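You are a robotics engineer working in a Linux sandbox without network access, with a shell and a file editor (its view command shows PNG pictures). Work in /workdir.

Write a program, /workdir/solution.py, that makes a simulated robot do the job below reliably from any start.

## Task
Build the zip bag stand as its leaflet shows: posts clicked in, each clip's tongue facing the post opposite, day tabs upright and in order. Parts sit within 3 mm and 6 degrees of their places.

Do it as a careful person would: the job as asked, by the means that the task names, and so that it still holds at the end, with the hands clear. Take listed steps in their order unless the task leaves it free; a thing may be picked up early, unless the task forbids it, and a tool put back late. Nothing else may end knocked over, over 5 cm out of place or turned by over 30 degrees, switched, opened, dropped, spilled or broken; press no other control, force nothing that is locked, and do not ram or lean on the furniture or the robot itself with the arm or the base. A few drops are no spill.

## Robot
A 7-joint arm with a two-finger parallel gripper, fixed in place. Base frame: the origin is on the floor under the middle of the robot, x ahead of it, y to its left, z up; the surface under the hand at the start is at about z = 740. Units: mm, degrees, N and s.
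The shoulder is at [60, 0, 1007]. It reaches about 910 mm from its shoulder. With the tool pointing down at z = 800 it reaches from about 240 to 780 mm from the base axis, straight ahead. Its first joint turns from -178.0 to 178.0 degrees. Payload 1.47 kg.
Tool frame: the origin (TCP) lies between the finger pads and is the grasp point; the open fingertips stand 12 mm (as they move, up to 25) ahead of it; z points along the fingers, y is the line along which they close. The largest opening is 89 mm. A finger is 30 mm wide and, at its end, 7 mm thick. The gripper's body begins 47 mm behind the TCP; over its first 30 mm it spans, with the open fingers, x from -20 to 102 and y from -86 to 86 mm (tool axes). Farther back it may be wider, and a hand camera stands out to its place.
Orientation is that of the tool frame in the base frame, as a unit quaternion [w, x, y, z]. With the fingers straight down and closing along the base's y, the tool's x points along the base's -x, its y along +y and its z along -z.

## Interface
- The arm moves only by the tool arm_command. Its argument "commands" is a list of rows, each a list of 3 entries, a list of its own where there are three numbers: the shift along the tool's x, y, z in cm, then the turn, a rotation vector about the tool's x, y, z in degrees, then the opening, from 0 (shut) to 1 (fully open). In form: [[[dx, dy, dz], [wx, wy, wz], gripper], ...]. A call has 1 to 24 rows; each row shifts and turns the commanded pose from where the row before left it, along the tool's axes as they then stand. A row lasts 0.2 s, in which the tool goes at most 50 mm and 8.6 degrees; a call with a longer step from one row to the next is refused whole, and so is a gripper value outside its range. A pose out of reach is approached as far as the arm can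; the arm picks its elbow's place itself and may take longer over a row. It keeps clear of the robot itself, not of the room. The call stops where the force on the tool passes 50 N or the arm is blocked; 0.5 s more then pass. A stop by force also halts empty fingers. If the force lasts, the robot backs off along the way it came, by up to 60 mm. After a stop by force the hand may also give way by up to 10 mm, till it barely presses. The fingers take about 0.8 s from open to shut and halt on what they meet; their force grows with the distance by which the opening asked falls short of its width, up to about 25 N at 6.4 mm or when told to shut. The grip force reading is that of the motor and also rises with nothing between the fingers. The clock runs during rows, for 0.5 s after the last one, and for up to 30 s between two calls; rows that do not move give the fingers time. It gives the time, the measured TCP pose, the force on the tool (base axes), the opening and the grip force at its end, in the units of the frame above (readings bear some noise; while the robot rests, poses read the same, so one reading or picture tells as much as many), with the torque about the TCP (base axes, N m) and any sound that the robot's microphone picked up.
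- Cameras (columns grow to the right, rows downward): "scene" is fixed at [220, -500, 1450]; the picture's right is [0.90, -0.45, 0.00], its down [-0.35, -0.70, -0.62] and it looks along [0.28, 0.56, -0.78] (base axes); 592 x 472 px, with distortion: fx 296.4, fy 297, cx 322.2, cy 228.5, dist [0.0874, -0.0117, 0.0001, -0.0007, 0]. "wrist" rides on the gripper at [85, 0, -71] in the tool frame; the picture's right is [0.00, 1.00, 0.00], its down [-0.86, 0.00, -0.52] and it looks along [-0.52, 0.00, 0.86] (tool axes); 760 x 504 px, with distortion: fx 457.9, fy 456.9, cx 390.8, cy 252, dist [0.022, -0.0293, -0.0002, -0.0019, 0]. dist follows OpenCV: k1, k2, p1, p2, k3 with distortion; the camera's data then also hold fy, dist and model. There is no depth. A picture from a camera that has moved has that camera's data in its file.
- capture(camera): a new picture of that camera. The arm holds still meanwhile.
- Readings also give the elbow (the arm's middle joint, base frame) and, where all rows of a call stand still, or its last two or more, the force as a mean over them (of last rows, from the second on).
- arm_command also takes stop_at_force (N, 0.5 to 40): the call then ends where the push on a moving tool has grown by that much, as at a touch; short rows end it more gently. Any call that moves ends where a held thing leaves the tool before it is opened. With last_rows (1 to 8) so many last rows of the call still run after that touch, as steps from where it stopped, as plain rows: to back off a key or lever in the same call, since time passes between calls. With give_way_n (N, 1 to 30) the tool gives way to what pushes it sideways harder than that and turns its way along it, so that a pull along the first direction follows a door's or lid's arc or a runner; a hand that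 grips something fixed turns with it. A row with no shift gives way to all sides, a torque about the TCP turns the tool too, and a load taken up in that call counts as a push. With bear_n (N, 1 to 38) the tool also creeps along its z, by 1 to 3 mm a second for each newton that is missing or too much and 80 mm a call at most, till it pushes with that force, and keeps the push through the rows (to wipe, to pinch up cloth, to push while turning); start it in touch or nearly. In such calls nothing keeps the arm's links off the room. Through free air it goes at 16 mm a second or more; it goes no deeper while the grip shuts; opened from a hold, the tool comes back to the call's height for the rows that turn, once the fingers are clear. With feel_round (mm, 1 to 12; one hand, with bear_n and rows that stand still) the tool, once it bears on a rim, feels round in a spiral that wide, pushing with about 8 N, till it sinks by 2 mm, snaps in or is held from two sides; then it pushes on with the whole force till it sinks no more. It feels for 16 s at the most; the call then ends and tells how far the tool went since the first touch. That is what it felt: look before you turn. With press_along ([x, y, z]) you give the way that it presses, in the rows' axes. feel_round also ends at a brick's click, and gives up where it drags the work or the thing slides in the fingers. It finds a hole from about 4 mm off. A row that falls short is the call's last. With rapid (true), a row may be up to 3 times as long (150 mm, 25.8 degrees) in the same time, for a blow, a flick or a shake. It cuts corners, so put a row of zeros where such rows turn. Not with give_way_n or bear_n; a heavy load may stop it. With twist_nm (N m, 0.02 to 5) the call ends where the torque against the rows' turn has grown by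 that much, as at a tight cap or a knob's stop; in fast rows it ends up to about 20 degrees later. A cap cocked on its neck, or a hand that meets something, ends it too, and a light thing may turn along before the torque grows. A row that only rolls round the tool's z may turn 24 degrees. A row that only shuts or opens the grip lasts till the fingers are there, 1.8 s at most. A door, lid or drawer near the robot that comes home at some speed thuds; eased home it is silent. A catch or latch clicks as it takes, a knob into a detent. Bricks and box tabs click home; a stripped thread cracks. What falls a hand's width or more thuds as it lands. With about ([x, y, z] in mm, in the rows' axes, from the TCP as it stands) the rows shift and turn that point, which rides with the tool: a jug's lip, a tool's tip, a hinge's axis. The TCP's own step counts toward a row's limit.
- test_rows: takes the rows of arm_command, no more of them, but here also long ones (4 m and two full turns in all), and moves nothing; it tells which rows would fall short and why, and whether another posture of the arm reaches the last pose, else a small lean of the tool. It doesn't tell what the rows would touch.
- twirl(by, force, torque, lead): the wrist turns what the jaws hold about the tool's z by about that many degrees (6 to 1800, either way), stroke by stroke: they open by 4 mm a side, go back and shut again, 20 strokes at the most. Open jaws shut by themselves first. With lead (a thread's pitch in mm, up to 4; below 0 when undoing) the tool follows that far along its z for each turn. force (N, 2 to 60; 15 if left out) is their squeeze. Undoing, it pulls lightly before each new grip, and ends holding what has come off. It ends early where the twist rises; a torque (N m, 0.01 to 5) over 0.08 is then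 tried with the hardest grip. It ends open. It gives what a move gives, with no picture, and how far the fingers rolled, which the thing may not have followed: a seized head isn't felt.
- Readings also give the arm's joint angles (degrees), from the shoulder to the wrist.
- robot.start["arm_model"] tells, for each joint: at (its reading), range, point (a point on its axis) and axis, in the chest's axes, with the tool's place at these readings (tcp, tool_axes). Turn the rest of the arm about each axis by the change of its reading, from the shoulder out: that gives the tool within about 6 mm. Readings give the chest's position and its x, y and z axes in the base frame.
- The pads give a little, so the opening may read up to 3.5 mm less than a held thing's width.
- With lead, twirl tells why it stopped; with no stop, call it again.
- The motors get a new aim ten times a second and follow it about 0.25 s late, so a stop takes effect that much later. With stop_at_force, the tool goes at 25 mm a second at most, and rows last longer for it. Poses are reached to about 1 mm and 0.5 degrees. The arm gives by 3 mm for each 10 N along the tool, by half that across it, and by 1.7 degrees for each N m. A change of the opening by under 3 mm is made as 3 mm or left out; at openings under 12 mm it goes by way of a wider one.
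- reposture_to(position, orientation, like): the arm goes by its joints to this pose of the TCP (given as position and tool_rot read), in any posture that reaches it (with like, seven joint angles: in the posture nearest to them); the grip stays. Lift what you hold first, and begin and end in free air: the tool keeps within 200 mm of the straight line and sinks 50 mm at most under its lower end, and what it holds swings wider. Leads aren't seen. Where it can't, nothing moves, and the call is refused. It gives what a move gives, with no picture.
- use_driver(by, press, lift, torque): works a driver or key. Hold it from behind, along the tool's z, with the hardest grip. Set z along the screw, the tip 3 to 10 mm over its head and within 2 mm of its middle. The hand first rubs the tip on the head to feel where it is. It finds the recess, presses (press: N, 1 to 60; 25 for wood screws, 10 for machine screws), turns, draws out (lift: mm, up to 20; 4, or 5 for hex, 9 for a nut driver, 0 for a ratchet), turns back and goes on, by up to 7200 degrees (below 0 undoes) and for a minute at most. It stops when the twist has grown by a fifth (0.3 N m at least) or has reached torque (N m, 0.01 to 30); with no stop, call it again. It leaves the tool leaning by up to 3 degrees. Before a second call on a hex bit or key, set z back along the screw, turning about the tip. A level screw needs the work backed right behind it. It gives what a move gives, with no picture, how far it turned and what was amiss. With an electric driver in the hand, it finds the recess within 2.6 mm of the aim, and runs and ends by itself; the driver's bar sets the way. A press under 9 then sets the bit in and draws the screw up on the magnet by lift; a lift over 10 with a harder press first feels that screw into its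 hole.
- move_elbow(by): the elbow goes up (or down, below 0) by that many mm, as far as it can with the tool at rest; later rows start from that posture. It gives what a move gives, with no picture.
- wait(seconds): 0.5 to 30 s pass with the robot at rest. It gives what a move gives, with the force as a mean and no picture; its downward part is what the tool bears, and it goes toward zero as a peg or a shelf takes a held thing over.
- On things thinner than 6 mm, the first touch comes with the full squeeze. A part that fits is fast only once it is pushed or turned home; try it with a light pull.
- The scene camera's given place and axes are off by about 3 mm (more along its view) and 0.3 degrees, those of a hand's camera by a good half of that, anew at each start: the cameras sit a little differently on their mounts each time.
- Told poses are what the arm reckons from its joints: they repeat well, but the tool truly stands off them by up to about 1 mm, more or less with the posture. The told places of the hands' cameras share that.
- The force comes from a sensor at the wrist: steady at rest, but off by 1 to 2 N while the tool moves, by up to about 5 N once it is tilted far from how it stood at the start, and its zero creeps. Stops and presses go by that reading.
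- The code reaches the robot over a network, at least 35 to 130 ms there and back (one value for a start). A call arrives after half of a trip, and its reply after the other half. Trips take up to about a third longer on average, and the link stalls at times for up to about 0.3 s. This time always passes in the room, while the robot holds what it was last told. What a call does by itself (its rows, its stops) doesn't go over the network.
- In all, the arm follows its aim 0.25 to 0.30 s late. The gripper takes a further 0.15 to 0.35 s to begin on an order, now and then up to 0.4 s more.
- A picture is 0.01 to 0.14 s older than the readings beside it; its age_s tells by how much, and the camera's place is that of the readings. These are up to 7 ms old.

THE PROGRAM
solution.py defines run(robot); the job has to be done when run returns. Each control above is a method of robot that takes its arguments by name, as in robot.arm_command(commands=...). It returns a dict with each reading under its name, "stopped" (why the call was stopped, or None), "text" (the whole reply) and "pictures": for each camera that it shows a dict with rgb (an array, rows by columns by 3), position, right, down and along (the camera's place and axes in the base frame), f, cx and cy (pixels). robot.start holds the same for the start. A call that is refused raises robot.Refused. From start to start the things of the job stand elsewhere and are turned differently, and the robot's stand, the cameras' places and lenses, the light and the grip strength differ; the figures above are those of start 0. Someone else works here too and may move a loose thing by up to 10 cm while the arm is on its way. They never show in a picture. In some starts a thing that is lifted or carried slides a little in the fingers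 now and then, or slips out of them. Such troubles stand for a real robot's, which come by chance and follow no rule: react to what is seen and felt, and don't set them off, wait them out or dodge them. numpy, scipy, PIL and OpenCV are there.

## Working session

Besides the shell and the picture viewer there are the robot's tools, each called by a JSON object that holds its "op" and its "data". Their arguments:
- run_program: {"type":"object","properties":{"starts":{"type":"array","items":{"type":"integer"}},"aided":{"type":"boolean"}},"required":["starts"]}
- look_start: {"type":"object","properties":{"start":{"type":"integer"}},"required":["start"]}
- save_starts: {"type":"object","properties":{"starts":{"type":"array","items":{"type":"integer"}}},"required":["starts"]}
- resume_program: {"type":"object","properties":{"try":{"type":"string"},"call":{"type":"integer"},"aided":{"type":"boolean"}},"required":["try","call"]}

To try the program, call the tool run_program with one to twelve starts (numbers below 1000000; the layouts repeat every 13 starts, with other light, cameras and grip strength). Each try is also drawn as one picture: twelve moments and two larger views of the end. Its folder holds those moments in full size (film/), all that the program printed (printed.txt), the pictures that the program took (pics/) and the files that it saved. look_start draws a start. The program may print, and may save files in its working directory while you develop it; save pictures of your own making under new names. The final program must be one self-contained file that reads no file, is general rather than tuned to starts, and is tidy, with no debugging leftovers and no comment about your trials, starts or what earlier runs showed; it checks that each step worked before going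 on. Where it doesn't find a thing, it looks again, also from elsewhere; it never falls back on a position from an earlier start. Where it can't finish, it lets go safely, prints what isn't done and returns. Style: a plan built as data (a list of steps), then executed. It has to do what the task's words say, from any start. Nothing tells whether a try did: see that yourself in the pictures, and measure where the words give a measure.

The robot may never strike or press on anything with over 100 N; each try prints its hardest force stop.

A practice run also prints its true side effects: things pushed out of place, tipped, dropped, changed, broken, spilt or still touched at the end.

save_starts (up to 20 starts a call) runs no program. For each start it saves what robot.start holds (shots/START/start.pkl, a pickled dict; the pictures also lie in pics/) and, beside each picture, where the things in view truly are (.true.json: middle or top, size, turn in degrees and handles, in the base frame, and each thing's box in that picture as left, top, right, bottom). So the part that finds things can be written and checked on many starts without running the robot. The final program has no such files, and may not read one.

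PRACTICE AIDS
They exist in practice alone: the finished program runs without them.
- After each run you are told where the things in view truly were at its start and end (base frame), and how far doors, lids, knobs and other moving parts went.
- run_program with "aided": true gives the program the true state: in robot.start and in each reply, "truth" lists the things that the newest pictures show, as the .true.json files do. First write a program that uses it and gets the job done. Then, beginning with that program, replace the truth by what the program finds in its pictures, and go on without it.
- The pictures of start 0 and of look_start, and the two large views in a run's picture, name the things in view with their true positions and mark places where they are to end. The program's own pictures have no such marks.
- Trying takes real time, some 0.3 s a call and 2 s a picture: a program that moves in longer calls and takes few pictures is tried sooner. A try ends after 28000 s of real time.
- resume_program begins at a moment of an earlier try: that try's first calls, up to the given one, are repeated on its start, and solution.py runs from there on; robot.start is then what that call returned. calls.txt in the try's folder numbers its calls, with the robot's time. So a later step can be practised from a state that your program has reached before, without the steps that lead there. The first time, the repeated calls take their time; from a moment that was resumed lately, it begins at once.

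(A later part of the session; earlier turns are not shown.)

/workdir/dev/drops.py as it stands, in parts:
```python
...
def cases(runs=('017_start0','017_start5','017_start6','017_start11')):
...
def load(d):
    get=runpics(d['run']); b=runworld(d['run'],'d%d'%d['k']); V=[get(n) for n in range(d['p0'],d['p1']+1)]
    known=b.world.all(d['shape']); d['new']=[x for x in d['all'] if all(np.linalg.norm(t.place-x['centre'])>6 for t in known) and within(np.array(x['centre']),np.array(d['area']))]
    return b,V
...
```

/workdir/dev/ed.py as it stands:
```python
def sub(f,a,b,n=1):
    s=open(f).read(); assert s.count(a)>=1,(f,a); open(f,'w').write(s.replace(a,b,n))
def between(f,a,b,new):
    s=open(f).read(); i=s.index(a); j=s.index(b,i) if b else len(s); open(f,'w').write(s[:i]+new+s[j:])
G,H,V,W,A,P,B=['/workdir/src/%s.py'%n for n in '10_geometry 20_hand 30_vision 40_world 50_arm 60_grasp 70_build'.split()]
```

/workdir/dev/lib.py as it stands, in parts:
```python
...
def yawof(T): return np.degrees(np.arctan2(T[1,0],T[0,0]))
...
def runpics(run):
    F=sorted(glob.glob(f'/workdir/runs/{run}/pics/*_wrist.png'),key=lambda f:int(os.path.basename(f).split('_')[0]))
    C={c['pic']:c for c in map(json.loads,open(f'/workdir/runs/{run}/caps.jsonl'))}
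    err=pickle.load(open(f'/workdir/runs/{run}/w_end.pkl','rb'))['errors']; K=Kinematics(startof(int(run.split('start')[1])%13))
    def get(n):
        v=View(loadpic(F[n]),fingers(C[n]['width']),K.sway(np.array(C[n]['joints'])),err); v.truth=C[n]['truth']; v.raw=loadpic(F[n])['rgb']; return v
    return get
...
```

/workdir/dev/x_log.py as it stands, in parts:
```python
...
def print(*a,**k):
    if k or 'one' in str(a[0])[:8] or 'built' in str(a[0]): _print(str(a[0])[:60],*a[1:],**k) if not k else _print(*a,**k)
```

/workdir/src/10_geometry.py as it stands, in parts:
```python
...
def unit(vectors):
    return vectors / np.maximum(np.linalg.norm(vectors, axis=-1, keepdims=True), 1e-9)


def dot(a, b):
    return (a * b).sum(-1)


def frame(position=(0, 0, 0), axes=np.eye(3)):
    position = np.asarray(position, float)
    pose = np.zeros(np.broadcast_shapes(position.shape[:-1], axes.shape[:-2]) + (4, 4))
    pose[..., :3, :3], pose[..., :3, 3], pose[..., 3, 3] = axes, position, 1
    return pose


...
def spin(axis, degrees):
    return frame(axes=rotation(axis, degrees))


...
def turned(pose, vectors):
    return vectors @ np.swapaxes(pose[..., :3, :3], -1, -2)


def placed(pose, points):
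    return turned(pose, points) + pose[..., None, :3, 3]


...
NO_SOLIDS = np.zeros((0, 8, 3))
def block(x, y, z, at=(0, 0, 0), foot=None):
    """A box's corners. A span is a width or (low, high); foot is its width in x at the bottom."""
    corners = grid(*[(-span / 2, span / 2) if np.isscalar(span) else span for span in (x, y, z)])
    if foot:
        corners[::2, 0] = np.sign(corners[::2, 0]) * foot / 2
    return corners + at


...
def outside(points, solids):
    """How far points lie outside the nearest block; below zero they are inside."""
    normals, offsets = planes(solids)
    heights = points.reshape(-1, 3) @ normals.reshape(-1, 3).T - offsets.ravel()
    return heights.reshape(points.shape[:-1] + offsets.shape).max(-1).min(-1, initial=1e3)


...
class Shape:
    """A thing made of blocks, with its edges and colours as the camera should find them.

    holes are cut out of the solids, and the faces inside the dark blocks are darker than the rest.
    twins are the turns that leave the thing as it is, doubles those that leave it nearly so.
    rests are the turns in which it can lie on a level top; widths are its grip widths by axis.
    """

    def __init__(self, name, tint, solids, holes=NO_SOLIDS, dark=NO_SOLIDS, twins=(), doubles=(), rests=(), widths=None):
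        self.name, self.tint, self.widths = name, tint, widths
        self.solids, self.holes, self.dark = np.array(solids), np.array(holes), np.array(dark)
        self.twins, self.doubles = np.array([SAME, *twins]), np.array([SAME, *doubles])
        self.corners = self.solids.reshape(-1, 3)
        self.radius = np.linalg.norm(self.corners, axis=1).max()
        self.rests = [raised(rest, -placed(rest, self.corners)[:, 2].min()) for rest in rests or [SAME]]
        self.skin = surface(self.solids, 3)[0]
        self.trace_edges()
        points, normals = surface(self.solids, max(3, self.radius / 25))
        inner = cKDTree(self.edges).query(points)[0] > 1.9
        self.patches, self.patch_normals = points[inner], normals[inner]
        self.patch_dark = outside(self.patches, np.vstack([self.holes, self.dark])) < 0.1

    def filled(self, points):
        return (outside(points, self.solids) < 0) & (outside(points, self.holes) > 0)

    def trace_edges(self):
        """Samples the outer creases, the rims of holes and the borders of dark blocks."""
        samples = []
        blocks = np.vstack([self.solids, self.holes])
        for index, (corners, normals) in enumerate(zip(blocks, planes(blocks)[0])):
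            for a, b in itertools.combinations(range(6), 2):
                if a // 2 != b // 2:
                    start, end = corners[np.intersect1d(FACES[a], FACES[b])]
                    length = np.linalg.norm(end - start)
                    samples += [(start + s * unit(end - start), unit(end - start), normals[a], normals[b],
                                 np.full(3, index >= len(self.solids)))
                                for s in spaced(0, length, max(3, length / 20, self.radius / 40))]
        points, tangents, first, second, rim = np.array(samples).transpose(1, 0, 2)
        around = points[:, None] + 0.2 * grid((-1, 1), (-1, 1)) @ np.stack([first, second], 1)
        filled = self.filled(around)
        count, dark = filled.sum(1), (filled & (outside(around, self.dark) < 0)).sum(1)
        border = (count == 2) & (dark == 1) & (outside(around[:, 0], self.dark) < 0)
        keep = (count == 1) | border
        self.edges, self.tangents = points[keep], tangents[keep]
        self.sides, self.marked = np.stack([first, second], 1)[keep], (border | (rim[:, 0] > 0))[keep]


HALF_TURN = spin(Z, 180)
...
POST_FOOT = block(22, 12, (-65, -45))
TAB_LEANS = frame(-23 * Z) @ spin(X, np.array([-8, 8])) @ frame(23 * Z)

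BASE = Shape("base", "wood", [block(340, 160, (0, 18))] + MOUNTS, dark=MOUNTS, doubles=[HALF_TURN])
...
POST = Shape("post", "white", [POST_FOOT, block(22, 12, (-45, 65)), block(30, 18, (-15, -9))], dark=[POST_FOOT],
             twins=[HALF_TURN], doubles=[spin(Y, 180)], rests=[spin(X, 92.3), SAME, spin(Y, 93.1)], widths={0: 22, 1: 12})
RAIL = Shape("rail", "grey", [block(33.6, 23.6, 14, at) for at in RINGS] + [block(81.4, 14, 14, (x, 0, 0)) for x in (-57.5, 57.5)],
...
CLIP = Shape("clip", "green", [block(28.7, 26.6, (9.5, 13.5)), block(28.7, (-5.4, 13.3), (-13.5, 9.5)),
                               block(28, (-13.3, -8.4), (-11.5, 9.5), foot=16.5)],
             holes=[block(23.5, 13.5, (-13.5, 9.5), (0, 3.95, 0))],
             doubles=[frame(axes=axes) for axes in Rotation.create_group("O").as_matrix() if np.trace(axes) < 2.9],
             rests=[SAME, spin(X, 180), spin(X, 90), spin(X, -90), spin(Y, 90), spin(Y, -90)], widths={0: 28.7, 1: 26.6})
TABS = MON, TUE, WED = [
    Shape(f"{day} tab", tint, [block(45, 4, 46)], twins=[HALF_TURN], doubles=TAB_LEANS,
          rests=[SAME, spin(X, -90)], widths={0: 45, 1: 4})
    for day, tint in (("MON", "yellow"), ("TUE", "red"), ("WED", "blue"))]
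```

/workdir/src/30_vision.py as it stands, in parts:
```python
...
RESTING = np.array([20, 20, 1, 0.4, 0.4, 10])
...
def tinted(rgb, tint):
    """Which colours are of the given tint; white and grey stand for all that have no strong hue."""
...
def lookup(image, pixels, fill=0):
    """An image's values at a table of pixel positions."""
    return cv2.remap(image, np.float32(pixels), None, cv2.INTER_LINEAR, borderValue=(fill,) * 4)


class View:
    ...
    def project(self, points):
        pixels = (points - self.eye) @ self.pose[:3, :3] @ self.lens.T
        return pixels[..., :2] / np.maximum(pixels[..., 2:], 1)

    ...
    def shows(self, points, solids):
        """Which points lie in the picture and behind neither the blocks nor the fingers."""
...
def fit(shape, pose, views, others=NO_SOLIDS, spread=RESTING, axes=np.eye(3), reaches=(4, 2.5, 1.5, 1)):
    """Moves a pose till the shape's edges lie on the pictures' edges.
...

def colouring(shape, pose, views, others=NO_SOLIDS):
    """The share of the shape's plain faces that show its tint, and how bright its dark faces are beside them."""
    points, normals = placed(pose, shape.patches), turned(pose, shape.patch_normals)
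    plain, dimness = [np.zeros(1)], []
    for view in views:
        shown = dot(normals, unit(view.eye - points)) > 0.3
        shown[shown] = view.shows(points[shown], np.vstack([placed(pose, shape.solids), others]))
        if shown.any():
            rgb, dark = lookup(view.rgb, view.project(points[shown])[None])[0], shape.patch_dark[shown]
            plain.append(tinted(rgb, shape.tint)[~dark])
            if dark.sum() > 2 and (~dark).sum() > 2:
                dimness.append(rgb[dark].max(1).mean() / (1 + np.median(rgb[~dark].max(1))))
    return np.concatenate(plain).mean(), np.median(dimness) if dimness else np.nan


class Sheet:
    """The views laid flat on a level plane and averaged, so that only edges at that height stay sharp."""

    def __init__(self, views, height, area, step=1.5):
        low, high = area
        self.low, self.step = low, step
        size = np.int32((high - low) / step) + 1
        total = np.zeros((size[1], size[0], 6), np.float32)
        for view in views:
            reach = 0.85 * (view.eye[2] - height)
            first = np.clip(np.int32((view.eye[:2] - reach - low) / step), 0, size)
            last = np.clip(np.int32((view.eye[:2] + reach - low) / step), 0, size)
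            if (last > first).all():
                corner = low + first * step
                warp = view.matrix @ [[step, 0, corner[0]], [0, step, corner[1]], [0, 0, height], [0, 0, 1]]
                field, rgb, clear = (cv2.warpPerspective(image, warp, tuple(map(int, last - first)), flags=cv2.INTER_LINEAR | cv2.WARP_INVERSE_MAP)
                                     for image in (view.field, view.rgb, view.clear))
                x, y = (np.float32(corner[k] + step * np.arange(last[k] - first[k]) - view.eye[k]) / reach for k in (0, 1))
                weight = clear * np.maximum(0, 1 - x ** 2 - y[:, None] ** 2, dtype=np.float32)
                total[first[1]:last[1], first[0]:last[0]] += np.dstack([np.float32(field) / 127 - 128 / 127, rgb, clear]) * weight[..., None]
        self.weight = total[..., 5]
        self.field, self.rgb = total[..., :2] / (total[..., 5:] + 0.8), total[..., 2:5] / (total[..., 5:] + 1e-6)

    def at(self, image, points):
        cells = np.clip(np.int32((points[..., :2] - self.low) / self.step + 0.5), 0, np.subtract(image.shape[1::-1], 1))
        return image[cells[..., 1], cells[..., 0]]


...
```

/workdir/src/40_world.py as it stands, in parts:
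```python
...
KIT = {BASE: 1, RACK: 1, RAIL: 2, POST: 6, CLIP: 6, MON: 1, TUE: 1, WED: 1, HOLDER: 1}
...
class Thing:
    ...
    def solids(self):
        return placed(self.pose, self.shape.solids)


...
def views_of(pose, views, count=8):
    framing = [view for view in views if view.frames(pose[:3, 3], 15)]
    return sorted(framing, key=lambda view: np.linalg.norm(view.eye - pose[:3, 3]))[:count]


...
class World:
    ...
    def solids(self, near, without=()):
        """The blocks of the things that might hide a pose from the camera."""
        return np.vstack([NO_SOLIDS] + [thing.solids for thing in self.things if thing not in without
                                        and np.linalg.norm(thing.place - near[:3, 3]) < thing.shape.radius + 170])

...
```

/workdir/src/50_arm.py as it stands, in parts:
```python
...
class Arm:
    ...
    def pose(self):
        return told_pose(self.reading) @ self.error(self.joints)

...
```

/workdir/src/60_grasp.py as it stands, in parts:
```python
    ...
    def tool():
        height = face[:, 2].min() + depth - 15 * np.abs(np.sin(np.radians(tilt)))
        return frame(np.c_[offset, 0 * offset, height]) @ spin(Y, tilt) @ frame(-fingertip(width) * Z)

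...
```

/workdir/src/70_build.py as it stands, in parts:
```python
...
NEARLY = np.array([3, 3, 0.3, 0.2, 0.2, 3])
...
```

View /workdir/tmp/a.png

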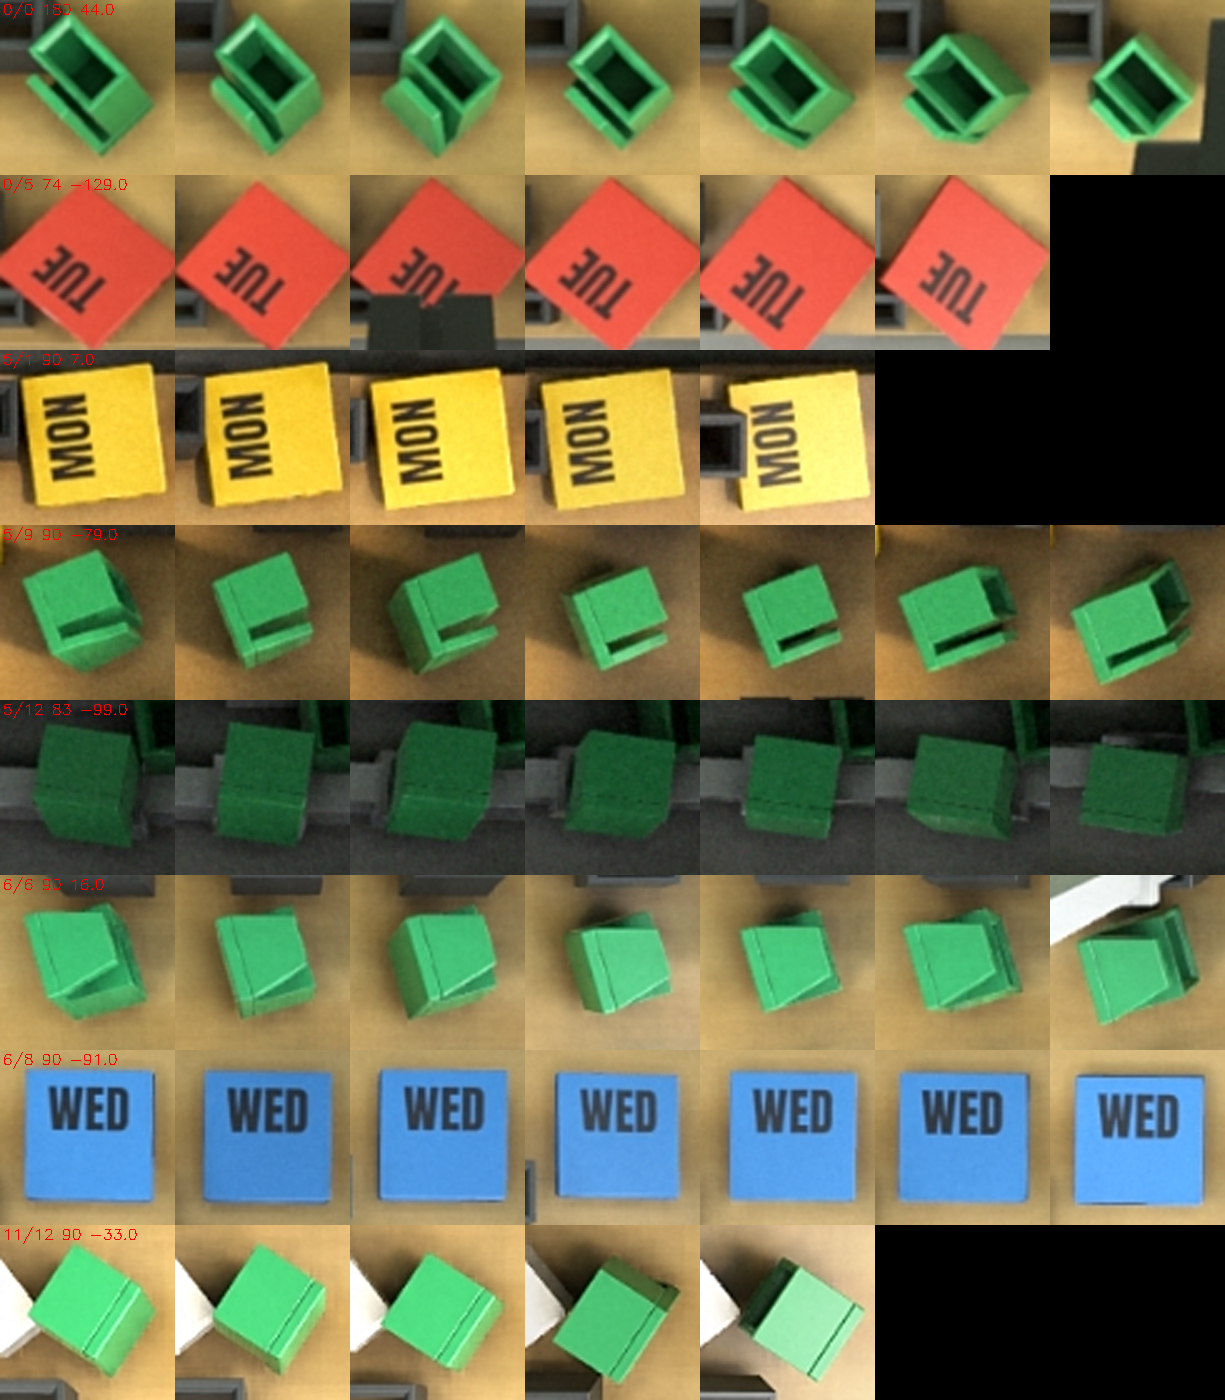

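```bash
cd /workdir/dev; python3 - <<'E'
from ed import *
between(V,'def colouring','class Sheet','''def colouring(shape, pose, views, others=NO_SOLIDS):
    """How well the pictures show a shape's faces.

    Gives the share of its plain faces that has its tint, how bright its dark faces are beside
    the plain ones, and the share of its plain faces that is marred by something dark.
    """
    points, normals = placed(pose, shape.patches), turned(pose, shape.patch_normals)
    faces = np.round(shape.patch_normals) @ [1, 3, 9]
    plain, marred, dimness = [[0]], [[0]], []
    for view in views:
        shown = dot(normals, unit(view.eye - points)) > 0.3
        shown[shown] = view.shows(points[shown], np.vstack([placed(pose, shape.solids), others]))
        if (shown & ~shape.patch_dark).sum() > 2:
            rgb, dark = lookup(view.rgb, view.project(points[shown])[None])[0], shape.patch_dark[shown]
            light = rgb.max(1)
            plain.append(tinted(rgb, shape.tint)[~dark])
            for face in np.unique(faces[shown][~dark]):
                some = light[(faces[shown] == face) & ~dark]
                marred.append(some < max(0.75 * np.quantile(some, 0.8), 0.33 * np.quantile(light, 0.8)))
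            if dark.sum() > 2:
                dimness.append(light[dark].mean() / (1 + np.median(light[~dark])))
    return np.concatenate(plain).mean(), np.median(dimness) if dimness else 0.0, np.concatenate(marred).mean()


''')
sub(G,'''             holes=[block(23.5, 13.5, (-13.5, 9.5), (0, 3.95, 0))],
''','''             holes=[block(23.5, 13.5, (-13.5, 9.5), (0, 3.95, 0))], dark=[block(28, (-8.4, -5.4), (-11.5, 9.5), foot=16.5)],
''')
sub(G,'''[block(45, 4, 46)], twins=[HALF_TURN], doubles=TAB_LEANS,
''','''[block(45, 4, 46)], dark=LETTERING, twins=[HALF_TURN], doubles=[*TAB_LEANS, *TAB_ROLLS],
''')
sub(G,'''TAB_LEANS = frame(-23 * Z) @ spin(X, np.array([-8, 8])) @ frame(23 * Z)
''','''LETTERING = [block(31, 0.1, (1, 18), (0, y, 0)) for y in (-2.08, 2.08)]
TAB_LEANS = frame(-23 * Z) @ spin(X, np.array([-8, 8])) @ frame(23 * Z)
TAB_ROLLS = spin(Y, np.array([90, 180, 270]))
''')
E
cat > t34.py <<'E'
from drops import *
import re
FREE=np.array([20,20,20,8,8,10.])
def table(shape,pose,V,others,spread):
    R=[]
    for d in shape.doubles:
        m=fit(shape,pose@d,V,others,spread); R.append((m.support,*colouring(shape,m.pose,V,others),np.degrees(np.arccos(np.clip(m.pose[2,2],-1,1))),yawof(m.pose)))
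    return np.array(R)
out=[]
if sys.argv[1]=='hover':
  for run in ['013_start1','013_start2','013_start4','013_start8','013_start9','017_start23','017_start0','017_start6']:
    get=runpics(run); seen=0
    for l in open(f'/workdir/runs/{run}/log.txt'):
        m=re.search(r'recognise -> pic (\d+) clip sup 0.[6-9]',l)
        if m and seen<6:
            try: v=get(int(m.group(1)))
            except IndexError: continue
            x=min([x for x in v.truth if 'clip' in x['name']],key=lambda x:np.linalg.norm(v.tool[:3,3]-70*Z-x['centre']))
            if x['tilt']>3: continue
            seen+=1; out.append(('hover',run,table(CLIP,frame(x['centre'])@frame(.5*Z)@spin(Z,x['yaw']),[v],NO_SOLIDS,NEARLY)))
else:
  for d in cases():
    if d['shape'] is not CLIP: continue
    b,V=load(d)
    for x in d['new']:
        if x['tilt'] not in (0,90,180): continue
        p=frame(x['centre'])@spin(Z,x['yaw']); Vs=views_of(p,V); R=table(CLIP,p,Vs,b.world.solids(p),RESTING); out.append(('drop',(d['run'],d['k'],x['tilt'],x['yaw'],len(Vs)),R))
pickle.dump(out,open(f'../tmp/cls_{sys.argv[1]}.pkl','wb'))
E
(python3 t34.py hover & python3 t34.py drop; wait); python3 - <<'E'
import pickle,numpy as np
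np.set_printoptions(suppress=True,precision=2,linewidth=200)
H=pickle.load(open('../tmp/cls_hover.pkl','rb')); D=pickle.load(open('../tmp/cls_drop.pkl','rb'))
for k,kd in ((0,2),(1,2),(2,2),(3,2),(2,0),(2,1)):
    f=lambda R:R[:,0]-k*R[:,3]-kd*np.clip(R[:,2]-.8,0,.2)
    print(k,kd,np.sort([f(R)[0]-f(R)[1:].max() for _,_,R in H])[:14])
print(len(H),np.round([R[0,3] for _,_,R in H],2))
for _,n,R in D:
    m=R[:,0]-2*R[:,3]-2*np.clip(R[:,2]-.8,0,.2); o=np.argsort(-m)[:3]
    print(n,*[f'| {m[i]:.2f} s{R[i,0]:.2f} f{R[i,3]:.2f} t{R[i,4]:.0f} y{R[i,5]:.0f}' for i in o])
E
```

```text
0 2 [-0.02 -0.02 -0.02 -0.02 -0.    0.    0.    0.    0.    0.    0.02  0.02  0.02  0.11]
1 2 [-0.13 -0.11 -0.07 -0.02 -0.02 -0.02 -0.02 -0.01  0.    0.    0.    0.    0.01  0.02]
2 2 [-0.63 -0.61 -0.46 -0.38 -0.34 -0.04 -0.03 -0.02 -0.02 -0.02  0.    0.    0.    0.  ]
3 2 [-1.13 -1.11 -0.85 -0.78 -0.72 -0.19 -0.06 -0.04 -0.02 -0.02 -0.02  0.    0.    0.  ]
2 0 [-0.63 -0.61 -0.46 -0.38 -0.34 -0.04 -0.03 -0.02 -0.02 -0.02  0.    0.    0.    0.  ]
2 1 [-0.63 -0.61 -0.46 -0.38 -0.34 -0.04 -0.03 -0.02 -0.02 -0.02  0.    0.    0.    0.  ]
30 [0.55 0.55 0.44 0.   0.02 0.04 0.18 0.   0.15 0.   0.01 0.06 0.44 0.14 0.24 0.08 0.02 0.08 0.   0.   0.   0.02 0.   0.   0.01 0.44 0.08 0.18 0.   0.  ]
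('017_start0', 0, 180, 44.0, 8) | 0.75 s0.81 f0.03 t180 y44 | 0.25 s0.39 f0.07 t180 y-139 | 0.05 s0.36 f0.16 t180 y-50
('017_start0', 3, 0, -12.0, 8) | 0.87 s0.87 f0.00 t0 y-12 | 0.69 s0.70 f0.00 t0 y168 | 0.63 s0.63 f0.00 t90 y168
('017_start0', 3, 180, 44.0, 8) | 0.58 s0.77 f0.10 t180 y45 | 0.16 s0.37 f0.11 t180 y-135 | -0.12 s0.38 f0.25 t180 y138
('017_start0', 6, 0, 6.0, 8) | 0.42 s0.53 f0.05 t90 y6 | 0.35 s0.78 f0.22 t0 y6 | 0.35 s0.67 f0.16 t90 y-174
('017_start0', 6, 180, -4.0, 8) | 0.65 s0.79 f0.07 t180 y-5 | 0.29 s0.39 f0.05 t180 y175 | 0.10 s0.26 f0.08 t180 y-93
('017_start0', 6, 180, 44.0, 8) | 0.37 s0.69 f0.16 t180 y45 | 0.10 s0.34 f0.12 t180 y-137 | -0.08 s0.24 f0.16 t180 y-53
('017_start0', 9, 0, 6.0, 6) | 0.39 s0.76 f0.18 t0 y6 | 0.33 s0.50 f0.08 t90 y6 | 0.32 s0.60 f0.14 t90 y-174
('017_start0', 9, 180, -94.0, 6) | 0.76 s0.79 f0.02 t180 y-95 | 0.16 s0.40 f0.12 t180 y86 | 0.08 s0.32 f0.12 t180 y-3
('017_start0', 9, 180, -4.0, 6) | 0.66 s0.81 f0.08 t180 y-4 | 0.10 s0.33 f0.12 t180 y-96 | 0.08 s0.43 f0.17 t180 y177
('017_start0', 9, 180, 52.0, 6) | 0.67 s0.85 f0.09 t180 y52 | 0.20 s0.41 f0.11 t180 y-130 | -0.09 s0.31 f0.20 t180 y-47
('017_start5', 0, 180, -173.0, 5) | 0.27 s0.66 f0.19 t180 y-172 | -0.28 s0.41 f0.34 t180 y7 | -0.31 s0.33 f0.32 t180 y-80
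('017_start5', 3, 180, -42.0, 8) | 0.31 s0.67 f0.18 t180 y-43 | -0.28 s0.45 f0.36 t180 y-135 | -0.29 s0.32 f0.30 t180 y47
('017_start5', 6, 0, -166.0, 8) | 0.64 s0.76 f0.06 t0 y-167 | 0.50 s0.52 f0.00 t90 y14 | 0.46 s0.47 f0.00 t90 y-166
('017_start5', 9, 90, -79.0, 8) | 0.44 s0.63 f0.10 t90 y-149 | 0.36 s0.56 f0.10 t90 y87 | 0.23 s0.54 f0.15 t90 y111
('017_start5', 12, 90, -115.0, 8) | -0.19 s0.27 f0.23 t90 y9 | -0.28 s0.18 f0.23 t0 y-28 | -0.29 s0.19 f0.24 t0 y162
('017_start6', 0, 180, 44.0, 8) | 0.82 s0.82 f0.00 t180 y44 | 0.28 s0.43 f0.07 t180 y-136 | 0.03 s0.28 f0.12 t180 y-52
('017_start6', 6, 90, 16.0, 8) | 0.69 s0.79 f0.05 t90 y16 | 0.48 s0.57 f0.05 t90 y-164 | 0.43 s0.59 f0.08 t90 y107
('017_start6', 9, 0, -88.0, 6) | 0.83 s0.85 f0.01 t0 y-88 | 0.71 s0.71 f0.00 t90 y92 | 0.62 s0.63 f0.01 t0 y92
('017_start11', 0, 180, 9.0, 6) | 0.69 s0.74 f0.02 t180 y9 | 0.00 s0.41 f0.19 t180 y-172 | -0.40 s0.35 f0.20 t180 y-81
('017_start11', 3, 180, -158.0, 8) | 0.79 s0.80 f0.00 t180 y-158 | 0.16 s0.39 f0.12 t180 y20 | 0.10 s0.35 f0.12 t180 y-62
('017_start11', 6, 180, -158.0, 8) | 0.69 s0.76 f0.03 t180 y-158 | 0.21 s0.36 f0.07 t180 y-65 | 0.10 s0.42 f0.12 t180 y110
('017_start11', 12, 90, -33.0, 6) | 0.78 s0.81 f0.01 t90 y-33 | 0.54 s0.74 f0.10 t0 y147 | 0.46 s0.54 f0.04 t90 y146
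('017_start11', 12, 90, -178.0, 6) | -0.26 s0.23 f0.24 t90 y91 | -0.27 s0.25 f0.26 t90 y-177 | -0.42 s0.21 f0.31 t0 y94
```

```bash
cd /workdir/dev; python3 - <<'E'
from ed import *
between(V,'def colouring','class Sheet','''def colouring(shape, pose, views, others=NO_SOLIDS):
    """The share of the shape's plain faces that show its tint, and how bright its dark faces are beside them."""
    points, normals = placed(pose, shape.patches), turned(pose, shape.patch_normals)
    plain, dimness = [np.zeros(1)], []
    for view in views:
        shown = dot(normals, unit(view.eye - points)) > 0.3
        shown[shown] = view.shows(points[shown], np.vstack([placed(pose, shape.solids), others]))
        if shown.any():
            rgb, dark = lookup(view.rgb, view.project(points[shown])[None])[0], shape.patch_dark[shown]
            plain.append(tinted(rgb, shape.tint)[~dark])
            if dark.sum() > 2 and (~dark).sum() > 2:
                dimness.append(rgb[dark].max(1).mean() / (1 + np.median(rgb[~dark].max(1))))
    return np.concatenate(plain).mean(), np.median(dimness) if dimness else np.nan


''')
sub(G,''' dark=[block(28, (-8.4, -5.4), (-11.5, 9.5), foot=16.5)],''','')
sub(G,'''border = (count == 2) & (dark == 1) & (outside(around[:, 0], self.dark) < 0)''','''border = (count == 2) & (outside(around[:, 0], self.solids[:1]) < 0) & self.seam''')
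sub(G,'''        count, dark = filled.sum(1), (filled & (outside(around, self.dark) < 0)).sum(1)
''','')
sub(G,'''        filled = self.filled(around)
''','''        count = self.filled(around).sum(1)
''')
sub(G,'''rests=(), widths=None):
        self.name, self.tint, self.widths = name, tint, widths''','''rests=(), widths=None,
                 seam=False):
        self.name, self.tint, self.widths, self.seam = name, tint, widths, seam''')
sub(G,'the rims of holes and the borders of dark blocks','the rims of holes and the seam')
sub(G,'''    rests are the turns in which it can lie on a level top; widths are its grip widths by axis.
''','''    rests are the turns in which it can lie on a level top; widths are its grip widths by axis.
    seam tells that a line shows where the first block joins the others.
''')
sub(G,"widths={0: 22, 1: 12})","widths={0: 22, 1: 12},\n             seam=True)")
sub(G,"widths={0: 28.7, 1: 26.6})","widths={0: 28.7, 1: 26.6},\n             seam=True)")
E
python3 -c "
from lib import *
for s in KIT: print(s.name,len(s.edges),s.marked.sum(),s.patch_dark.sum())"
sed -i 's/R.append((m.support,\*colouring(shape,m.pose,V,others),/R.append((m.support,*np.nan_to_num(colouring(shape,m.pose,V,others)),0,/' t34.py
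cat > t35.py <<'E'
import pickle,numpy as np
np.set_printoptions(suppress=True,precision=2,linewidth=200)
H=pickle.load(open('../tmp/cls_hover.pkl','rb')); D=pickle.load(open('../tmp/cls_drop.pkl','rb'))
f=lambda R:R[:,0]-2*np.clip(R[:,2]-.8,0,.2)
print(np.sort([f(R)[0]-f(R)[1:].max() for _,_,R in H])); print(np.sort([R[0,0] for _,_,R in H]))
for _,n,R in D:
    m=f(R); o=np.argsort(-m)[:2]
    print(n[0][9:],*n[1:],*[f'| {m[i]:.2f} t{R[i,4]:.0f} y{R[i,5]:.0f}' for i in o])
E
(python3 t34.py hover & python3 t34.py drop; wait); python3 t35.py
```

```text
base 536 0 369
post rack 700 156 108
rail 504 132 48
post 238 22 160
clip 212 56 28
MON tab 124 0 132
TUE tab 124 0 132
WED tab 124 0 132
tab holder 360 0 0
[0.06 0.06 0.07 0.09 0.1  0.11 0.11 0.11 0.11 0.12 0.13 0.13 0.13 0.13 0.13 0.15 0.17 0.17 0.18 0.18 0.18 0.19 0.19 0.2  0.2  0.2  0.21 0.22 0.24 0.25]
[0.79 0.8  0.81 0.82 0.84 0.86 0.86 0.87 0.87 0.87 0.87 0.88 0.88 0.88 0.88 0.88 0.89 0.89 0.9  0.91 0.92 0.92 0.93 0.94 0.94 0.94 0.94 0.94 0.94 0.94]
0 0 180 44.0 8 | 0.81 t180 y44 | 0.63 t90 y-174
0 3 0 -12.0 8 | 0.86 t0 y-12 | 0.68 t0 y168
0 3 180 44.0 8 | 0.74 t180 y45 | 0.57 t0 y-135
0 6 0 6.0 8 | 0.71 t0 y6 | 0.60 t0 y-175
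0 6 180 -4.0 8 | 0.77 t180 y-5 | 0.63 t0 y-4
0 6 180 44.0 8 | 0.66 t180 y45 | 0.54 t0 y-136
0 9 0 6.0 6 | 0.71 t0 y6 | 0.59 t0 y-174
0 9 180 -94.0 6 | 0.77 t180 y-95 | 0.69 t0 y86
0 9 180 -4.0 6 | 0.79 t180 y-4 | 0.61 t0 y-4
0 9 180 52.0 6 | 0.80 t180 y52 | 0.60 t0 y-128
5 0 180 -173.0 5 | 0.64 t180 y-172 | 0.57 t90 y-142
5 3 180 -42.0 8 | 0.67 t180 y-43 | 0.57 t90 y136
5 6 0 -166.0 8 | 0.71 t0 y-167 | 0.64 t0 y14
5 9 90 -79.0 8 | 0.61 t90 y-147 | 0.55 t0 y112
5 12 90 -115.0 8 | 0.24 t90 y-4 | 0.20 t0 y-13
6 0 180 44.0 8 | 0.82 t180 y44 | 0.63 t0 y-136
6 6 90 16.0 8 | 0.77 t90 y16 | 0.56 t0 y-164
6 9 0 -88.0 6 | 0.83 t0 y-88 | 0.66 t0 y92
11 0 180 9.0 6 | 0.71 t180 y9 | 0.57 t90 y-150
11 3 180 -158.0 8 | 0.78 t180 y-158 | 0.66 t0 y22
11 6 180 -158.0 8 | 0.76 t180 y-158 | 0.57 t90 y22
11 12 90 -33.0 6 | 0.77 t90 y-33 | 0.74 t0 y147
11 12 90 -178.0 6 | 0.29 t90 y-171 | 0.28 t90 y-35
```

```bash
cd /workdir; wc -l src/*; ls dev; cat src/10_geometry.py src/20_hand.py
```

```text
  218 src/10_geometry.py
   39 src/20_hand.py
  365 src/30_vision.py
  200 src/40_world.py
  292 src/50_arm.py
  126 src/60_grasp.py
  478 src/70_build.py
 1718 total
base.py
build.py
drops.py
e1.py
e2.py
e3.py
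e4.py
e5.py
ed.py
kin.py
lib.py
measure.py
measure2.py
measure3.py
measure4.py
mounts.json
ortho.py
pics.py
rep.py
show.sh
t1.py
t10.py
t11.py
t12.py
t13.py
t14.py
t2.py
t20.py
t21.py
t22.py
t23.py
t24.py
t25.py
t26.py
t27.py
t28.py
t29.py
t3.py
t30.py
t31.py
t32.py
t33.py
t34.py
t35.py
t4.py
t5.py
t6.py
t7.py
t8.py
t9.py
util.py
vis.py
x_drop.py
x_log.py
x_mast.py
x_off.py
x_probe.py
x_refuse.py
x_rep.py
x_rep2.py
x_survey.py
"""Builds the zip bag stand as its leaflet shows.

The hand camera surveys the table. The kit's parts are found by fitting their shapes to the
pictures' edges, and all else becomes a cloud of obstacle points. Each step of PLAN is then
done by picking a part, seating it under force guard and checking it in a new picture.
Lengths are in mm, angles in degrees, forces in N, and poses are 4 x 4 matrices.
"""
import itertools
from collections import Counter, namedtuple

import cv2
import numpy as np
from scipy import ndimage
from scipy.sparse import csgraph
from scipy.spatial import cKDTree
from scipy.spatial.transform import Rotation

TABLE = 740.0
X, Y, Z = np.eye(3)
SAME = np.eye(4)
inverse = np.linalg.inv


# ---------------------------------------------------------------- geometry

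def unit(vectors):
    return vectors / np.maximum(np.linalg.norm(vectors, axis=-1, keepdims=True), 1e-9)


def dot(a, b):
    return (a * b).sum(-1)


def frame(position=(0, 0, 0), axes=np.eye(3)):
    position = np.asarray(position, float)
    pose = np.zeros(np.broadcast_shapes(position.shape[:-1], axes.shape[:-2]) + (4, 4))
    pose[..., :3, :3], pose[..., :3, 3], pose[..., 3, 3] = axes, position, 1
    return pose


def rotation(axis, degrees):
    cross = np.cross(np.eye(3), unit(np.asarray(axis, float))[..., None, :])
    angle = np.radians(degrees)[..., None, None]
    return np.eye(3) + np.sin(angle) * cross + (1 - np.cos(angle)) * (cross @ cross)


def spin(axis, degrees):
    return frame(axes=rotation(axis, degrees))


def raised(pose, height):
    return frame(np.multiply.outer(height, Z)) @ pose


def twist(motion):
    """The pose reached by a shift (first three numbers) and a rotation vector (last three)."""
    return frame(motion[..., :3], rotation(motion[..., 3:], np.linalg.norm(motion[..., 3:], axis=-1)))


def moved(pose, motion, axes=np.eye(3)):
    """The pose shifted along the given axes and turned about them at its own origin."""
    pivot = frame(pose[:3, 3], axes)
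    return pivot @ twist(motion) @ inverse(pivot) @ pose


def turned(pose, vectors):
    return vectors @ np.swapaxes(pose[..., :3, :3], -1, -2)


def placed(pose, points):
    return turned(pose, points) + pose[..., None, :3, 3]


def apart(a, b):
    """The distance and the angle between poses."""
    cosine = ((a[..., :3, :3] * b[..., :3, :3]).sum((-1, -2)) - 1) / 2
    return np.linalg.norm(a[..., :3, 3] - b[..., :3, 3], axis=-1), np.degrees(np.arccos(np.clip(cosine, -1, 1)))


def grid(*axes):
    return np.array(list(itertools.product(*axes)), float)


def spaced(low, high, step):
    """The middles of equal pieces of a span, each about one step long."""
    count = max(1, round((high - low) / step))
    return low + (np.arange(count) + 0.5) * (high - low) / count


# ---------------------------------------------------------------- shapes

FACES = np.array([[0, 1, 3, 2], [4, 6, 7, 5], [0, 4, 5, 1], [2, 3, 7, 6], [0, 2, 6, 4], [1, 5, 7, 3]])
NO_SOLIDS = np.zeros((0, 8, 3))


def block(x, y, z, at=(0, 0, 0), foot=None):
    """A box's corners. A span is a width or (low, high); foot is its width in x at the bottom."""
    corners = grid(*[(-span / 2, span / 2) if np.isscalar(span) else span for span in (x, y, z)])
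    if foot:
        corners[::2, 0] = np.sign(corners[::2, 0]) * foot / 2
    return corners + at


def planes(solids):
    """The outward normals and the offsets of the blocks' faces."""
    faces = solids[:, FACES]
    normals = unit(np.cross(faces[:, :, 2] - faces[:, :, 0], faces[:, :, 3] - faces[:, :, 1]))
    return normals, dot(normals, faces[:, :, 0])


def outside(points, solids):
    """How far points lie outside the nearest block; below zero they are inside."""
    normals, offsets = planes(solids)
    heights = points.reshape(-1, 3) @ normals.reshape(-1, 3).T - offsets.ravel()
    return heights.reshape(points.shape[:-1] + offsets.shape).max(-1).min(-1, initial=1e3)


def hidden(eye, points, solids):
    """Which points the blocks hide from the eye."""
    normals, offsets = planes(solids)
    rate = ((points - eye) @ normals.reshape(-1, 3).T).reshape((len(points),) + offsets.shape) + 1e-9
    along = (offsets - 0.1 - normals @ eye) / rate
    enter, leave = np.where(rate < 0, along, 0).max(-1), np.where(rate > 0, along, 1).min(-1)
    return (enter < leave).any(-1)


def surface(solids, step):
    """Points spread over the blocks' outer faces, and their normals."""
    points, normals = [], []
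    for face, normal in zip(solids[:, FACES].reshape(-1, 4, 3), planes(solids)[0].reshape(-1, 3)):
        u, v = grid(*[np.linspace(0, 1, 2 + int(np.linalg.norm(face[k] - face[0]) / step)) for k in (1, 3)]).T
        points.append(np.stack([(1 - u) * (1 - v), u * (1 - v), u * v, (1 - u) * v], 1) @ face)
        normals.append(np.tile(normal, (len(u), 1)))
    points, normals = np.vstack(points), np.vstack(normals)
    free = outside(points + 0.2 * normals, solids) > 0
    return points[free], normals[free]


class Shape:
    """A thing made of blocks, with its edges and colours as the camera should find them.

    holes are cut out of the solids, and the faces inside the dark blocks are darker than the rest.
    twins are the turns that leave the thing as it is, doubles those that leave it nearly so.
    rests are the turns in which it can lie on a level top; widths are its grip widths by axis.
    seam tells that a line shows where the first block joins the others.
    """

    def __init__(self, name, tint, solids, holes=NO_SOLIDS, dark=NO_SOLIDS, twins=(), doubles=(), rests=(), widths=None,
                 seam=False):
        self.name, self.tint, self.widths, self.seam = name, tint, widths, seam
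        self.solids, self.holes, self.dark = np.array(solids), np.array(holes), np.array(dark)
        self.twins, self.doubles = np.array([SAME, *twins]), np.array([SAME, *doubles])
        self.corners = self.solids.reshape(-1, 3)
        self.radius = np.linalg.norm(self.corners, axis=1).max()
        self.rests = [raised(rest, -placed(rest, self.corners)[:, 2].min()) for rest in rests or [SAME]]
        self.skin = surface(self.solids, 3)[0]
        self.trace_edges()
        points, normals = surface(self.solids, max(3, self.radius / 25))
        inner = cKDTree(self.edges).query(points)[0] > 1.9
        self.patches, self.patch_normals = points[inner], normals[inner]
        self.patch_dark = outside(self.patches, np.vstack([self.holes, self.dark])) < 0.1

    def filled(self, points):
        return (outside(points, self.solids) < 0) & (outside(points, self.holes) > 0)

    def trace_edges(self):
        """Samples the outer creases, the rims of holes and the seam."""
        samples = []
        blocks = np.vstack([self.solids, self.holes])
        for index, (corners, normals) in enumerate(zip(blocks, planes(blocks)[0])):
            for a, b in itertools.combinations(range(6), 2):
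                if a // 2 != b // 2:
                    start, end = corners[np.intersect1d(FACES[a], FACES[b])]
                    length = np.linalg.norm(end - start)
                    samples += [(start + s * unit(end - start), unit(end - start), normals[a], normals[b],
                                 np.full(3, index >= len(self.solids)))
                                for s in spaced(0, length, max(3, length / 20, self.radius / 40))]
        points, tangents, first, second, rim = np.array(samples).transpose(1, 0, 2)
        around = points[:, None] + 0.2 * grid((-1, 1), (-1, 1)) @ np.stack([first, second], 1)
        count = self.filled(around).sum(1)
        border = (count == 2) & (outside(around[:, 0], self.solids[:1]) < 0) & self.seam
        keep = (count == 1) | border
        self.edges, self.tangents = points[keep], tangents[keep]
        self.sides, self.marked = np.stack([first, second], 1)[keep], (border | (rim[:, 0] > 0))[keep]


HALF_TURN = spin(Z, 180)
COLUMNS = (-115, 0, 115)
FAR, NEAR, FRONT = 60, -36, -68
SOCKETS, SLOTS = grid(COLUMNS, (FAR, NEAR), [0]), grid(COLUMNS, [FRONT], [0])
RINGS, RACK_SOCKETS, HOLDER_SLOTS = grid(COLUMNS, [0], [0]), grid((-29, 29), (-52, 0, 52), [0]), grid([0], (-38, 0, 38), [0])
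MOUNTS = [block(31.8, 21.8, (18, 38), at) for at in SOCKETS] + [block(53.4, 11.8, (18, 30), at) for at in SLOTS]
POST_FOOT = block(22, 12, (-65, -45))
LETTERING = [block(31, 0.1, (1, 18), (0, y, 0)) for y in (-2.08, 2.08)]
TAB_LEANS = frame(-23 * Z) @ spin(X, np.array([-8, 8])) @ frame(23 * Z)
TAB_ROLLS = spin(Y, np.array([90, 180, 270]))

BASE = Shape("base", "wood", [block(340, 160, (0, 18))] + MOUNTS, dark=MOUNTS, doubles=[HALF_TURN])
RACK = Shape("post rack", "grey", [block(100, 136, (0, 8))] + [block(30, 20, (8, 30), at) for at in RACK_SOCKETS],
             holes=[block(24, 14, (8, 30), at) for at in RACK_SOCKETS], twins=[HALF_TURN])
HOLDER = Shape("tab holder", "grey", [block(64, 104, (0, 6))] + [block(53, 11, (6, 20), at) for at in HOLDER_SLOTS],
               twins=[HALF_TURN])
POST = Shape("post", "white", [POST_FOOT, block(22, 12, (-45, 65)), block(30, 18, (-15, -9))], dark=[POST_FOOT],
             twins=[HALF_TURN], doubles=[spin(Y, 180)], rests=[spin(X, 92.3), SAME, spin(Y, 93.1)], widths={0: 22, 1: 12},
             seam=True)
RAIL = Shape("rail", "grey", [block(33.6, 23.6, 14, at) for at in RINGS] + [block(81.4, 14, 14, (x, 0, 0)) for x in (-57.5, 57.5)],
             holes=[block(24.6, 14.6, 14, at) for at in RINGS], twins=[HALF_TURN, spin(X, 180), spin(Y, 180)],
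             rests=[SAME, spin(X, 90)], widths={1: 14, 2: 14})
CLIP = Shape("clip", "green", [block(28.7, 26.6, (9.5, 13.5)), block(28.7, (-5.4, 13.3), (-13.5, 9.5)),
                               block(28, (-13.3, -8.4), (-11.5, 9.5), foot=16.5)],
             holes=[block(23.5, 13.5, (-13.5, 9.5), (0, 3.95, 0))],
             doubles=[frame(axes=axes) for axes in Rotation.create_group("O").as_matrix() if np.trace(axes) < 2.9],
             rests=[SAME, spin(X, 180), spin(X, 90), spin(X, -90), spin(Y, 90), spin(Y, -90)], widths={0: 28.7, 1: 26.6},
             seam=True)
TABS = MON, TUE, WED = [
    Shape(f"{day} tab", tint, [block(45, 4, 46)], dark=LETTERING, twins=[HALF_TURN], doubles=[*TAB_LEANS, *TAB_ROLLS],
          rests=[SAME, spin(X, -90)], widths={0: 45, 1: 4})
    for day, tint in (("MON", "yellow"), ("TUE", "red"), ("WED", "blue"))]


# ---------------------------------------------------------------- the hand

WIDEST = 88.8
CAMERA = frame((85, 0, -71), np.array([[0, 1, 0], [-0.8566, 0, -0.5161], [-0.5161, 0, 0.8566]]).T)


def fingertip(width):
    """How far the fingertips stand ahead of the TCP at an opening."""
    return np.sqrt(55 ** 2 - (width / 2 - 9) ** 2) - 30


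def fingers(width):
    """The fingers and their links as blocks in the tool frame."""
    sections = [(30, 0, 7, -18, 0), (30, 0, 12.3, -41, -18), (34, 1, 21, -55, -39), (34, 1, 36, -72, -52)]
    return np.array([block(across, sorted(side * (width / 2 + np.array([inner, outer]))), fingertip(width) + np.array([back, front]))
                     for across, inner, outer, back, front in sections for side in (-1, 1)])


def hand(width):
    """The fingers, the gripper's body, its plug, the wrist and the camera with its stalk."""
    body = [block(40, max(100, width + 76), (-100, -47)), block(76, 104, (-153, -77)), block((-66, -34), 50, (-140, -86)),
            block(90, 90, (-295, -150)), block((30, 100), 18, (-118, -80)), placed(CAMERA, block(28, 28, (-28, 0)))]
    return np.vstack([fingers(width), body])


def balls(solids, largest=np.inf):
    """Spheres that fill the blocks: their centres and radii."""
    centres, radii = [], []
    for corners in solids:
        spans = corners[[4, 2, 1]] - corners[0]
        lengths = np.linalg.norm(spans, axis=1)
        radius = min(lengths.min() / 2, largest)
        steps = grid(*[np.linspace(radius, length - radius, 1 + int(np.ceil((length - 2.1 * radius) / (1.3 * radius))))
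                       for length in lengths])
        centres.append(corners[0] + steps @ unit(spans))
        radii.append(np.full(len(steps), 1.12 * radius))
    return np.vstack(centres), np.concatenate(radii)
```

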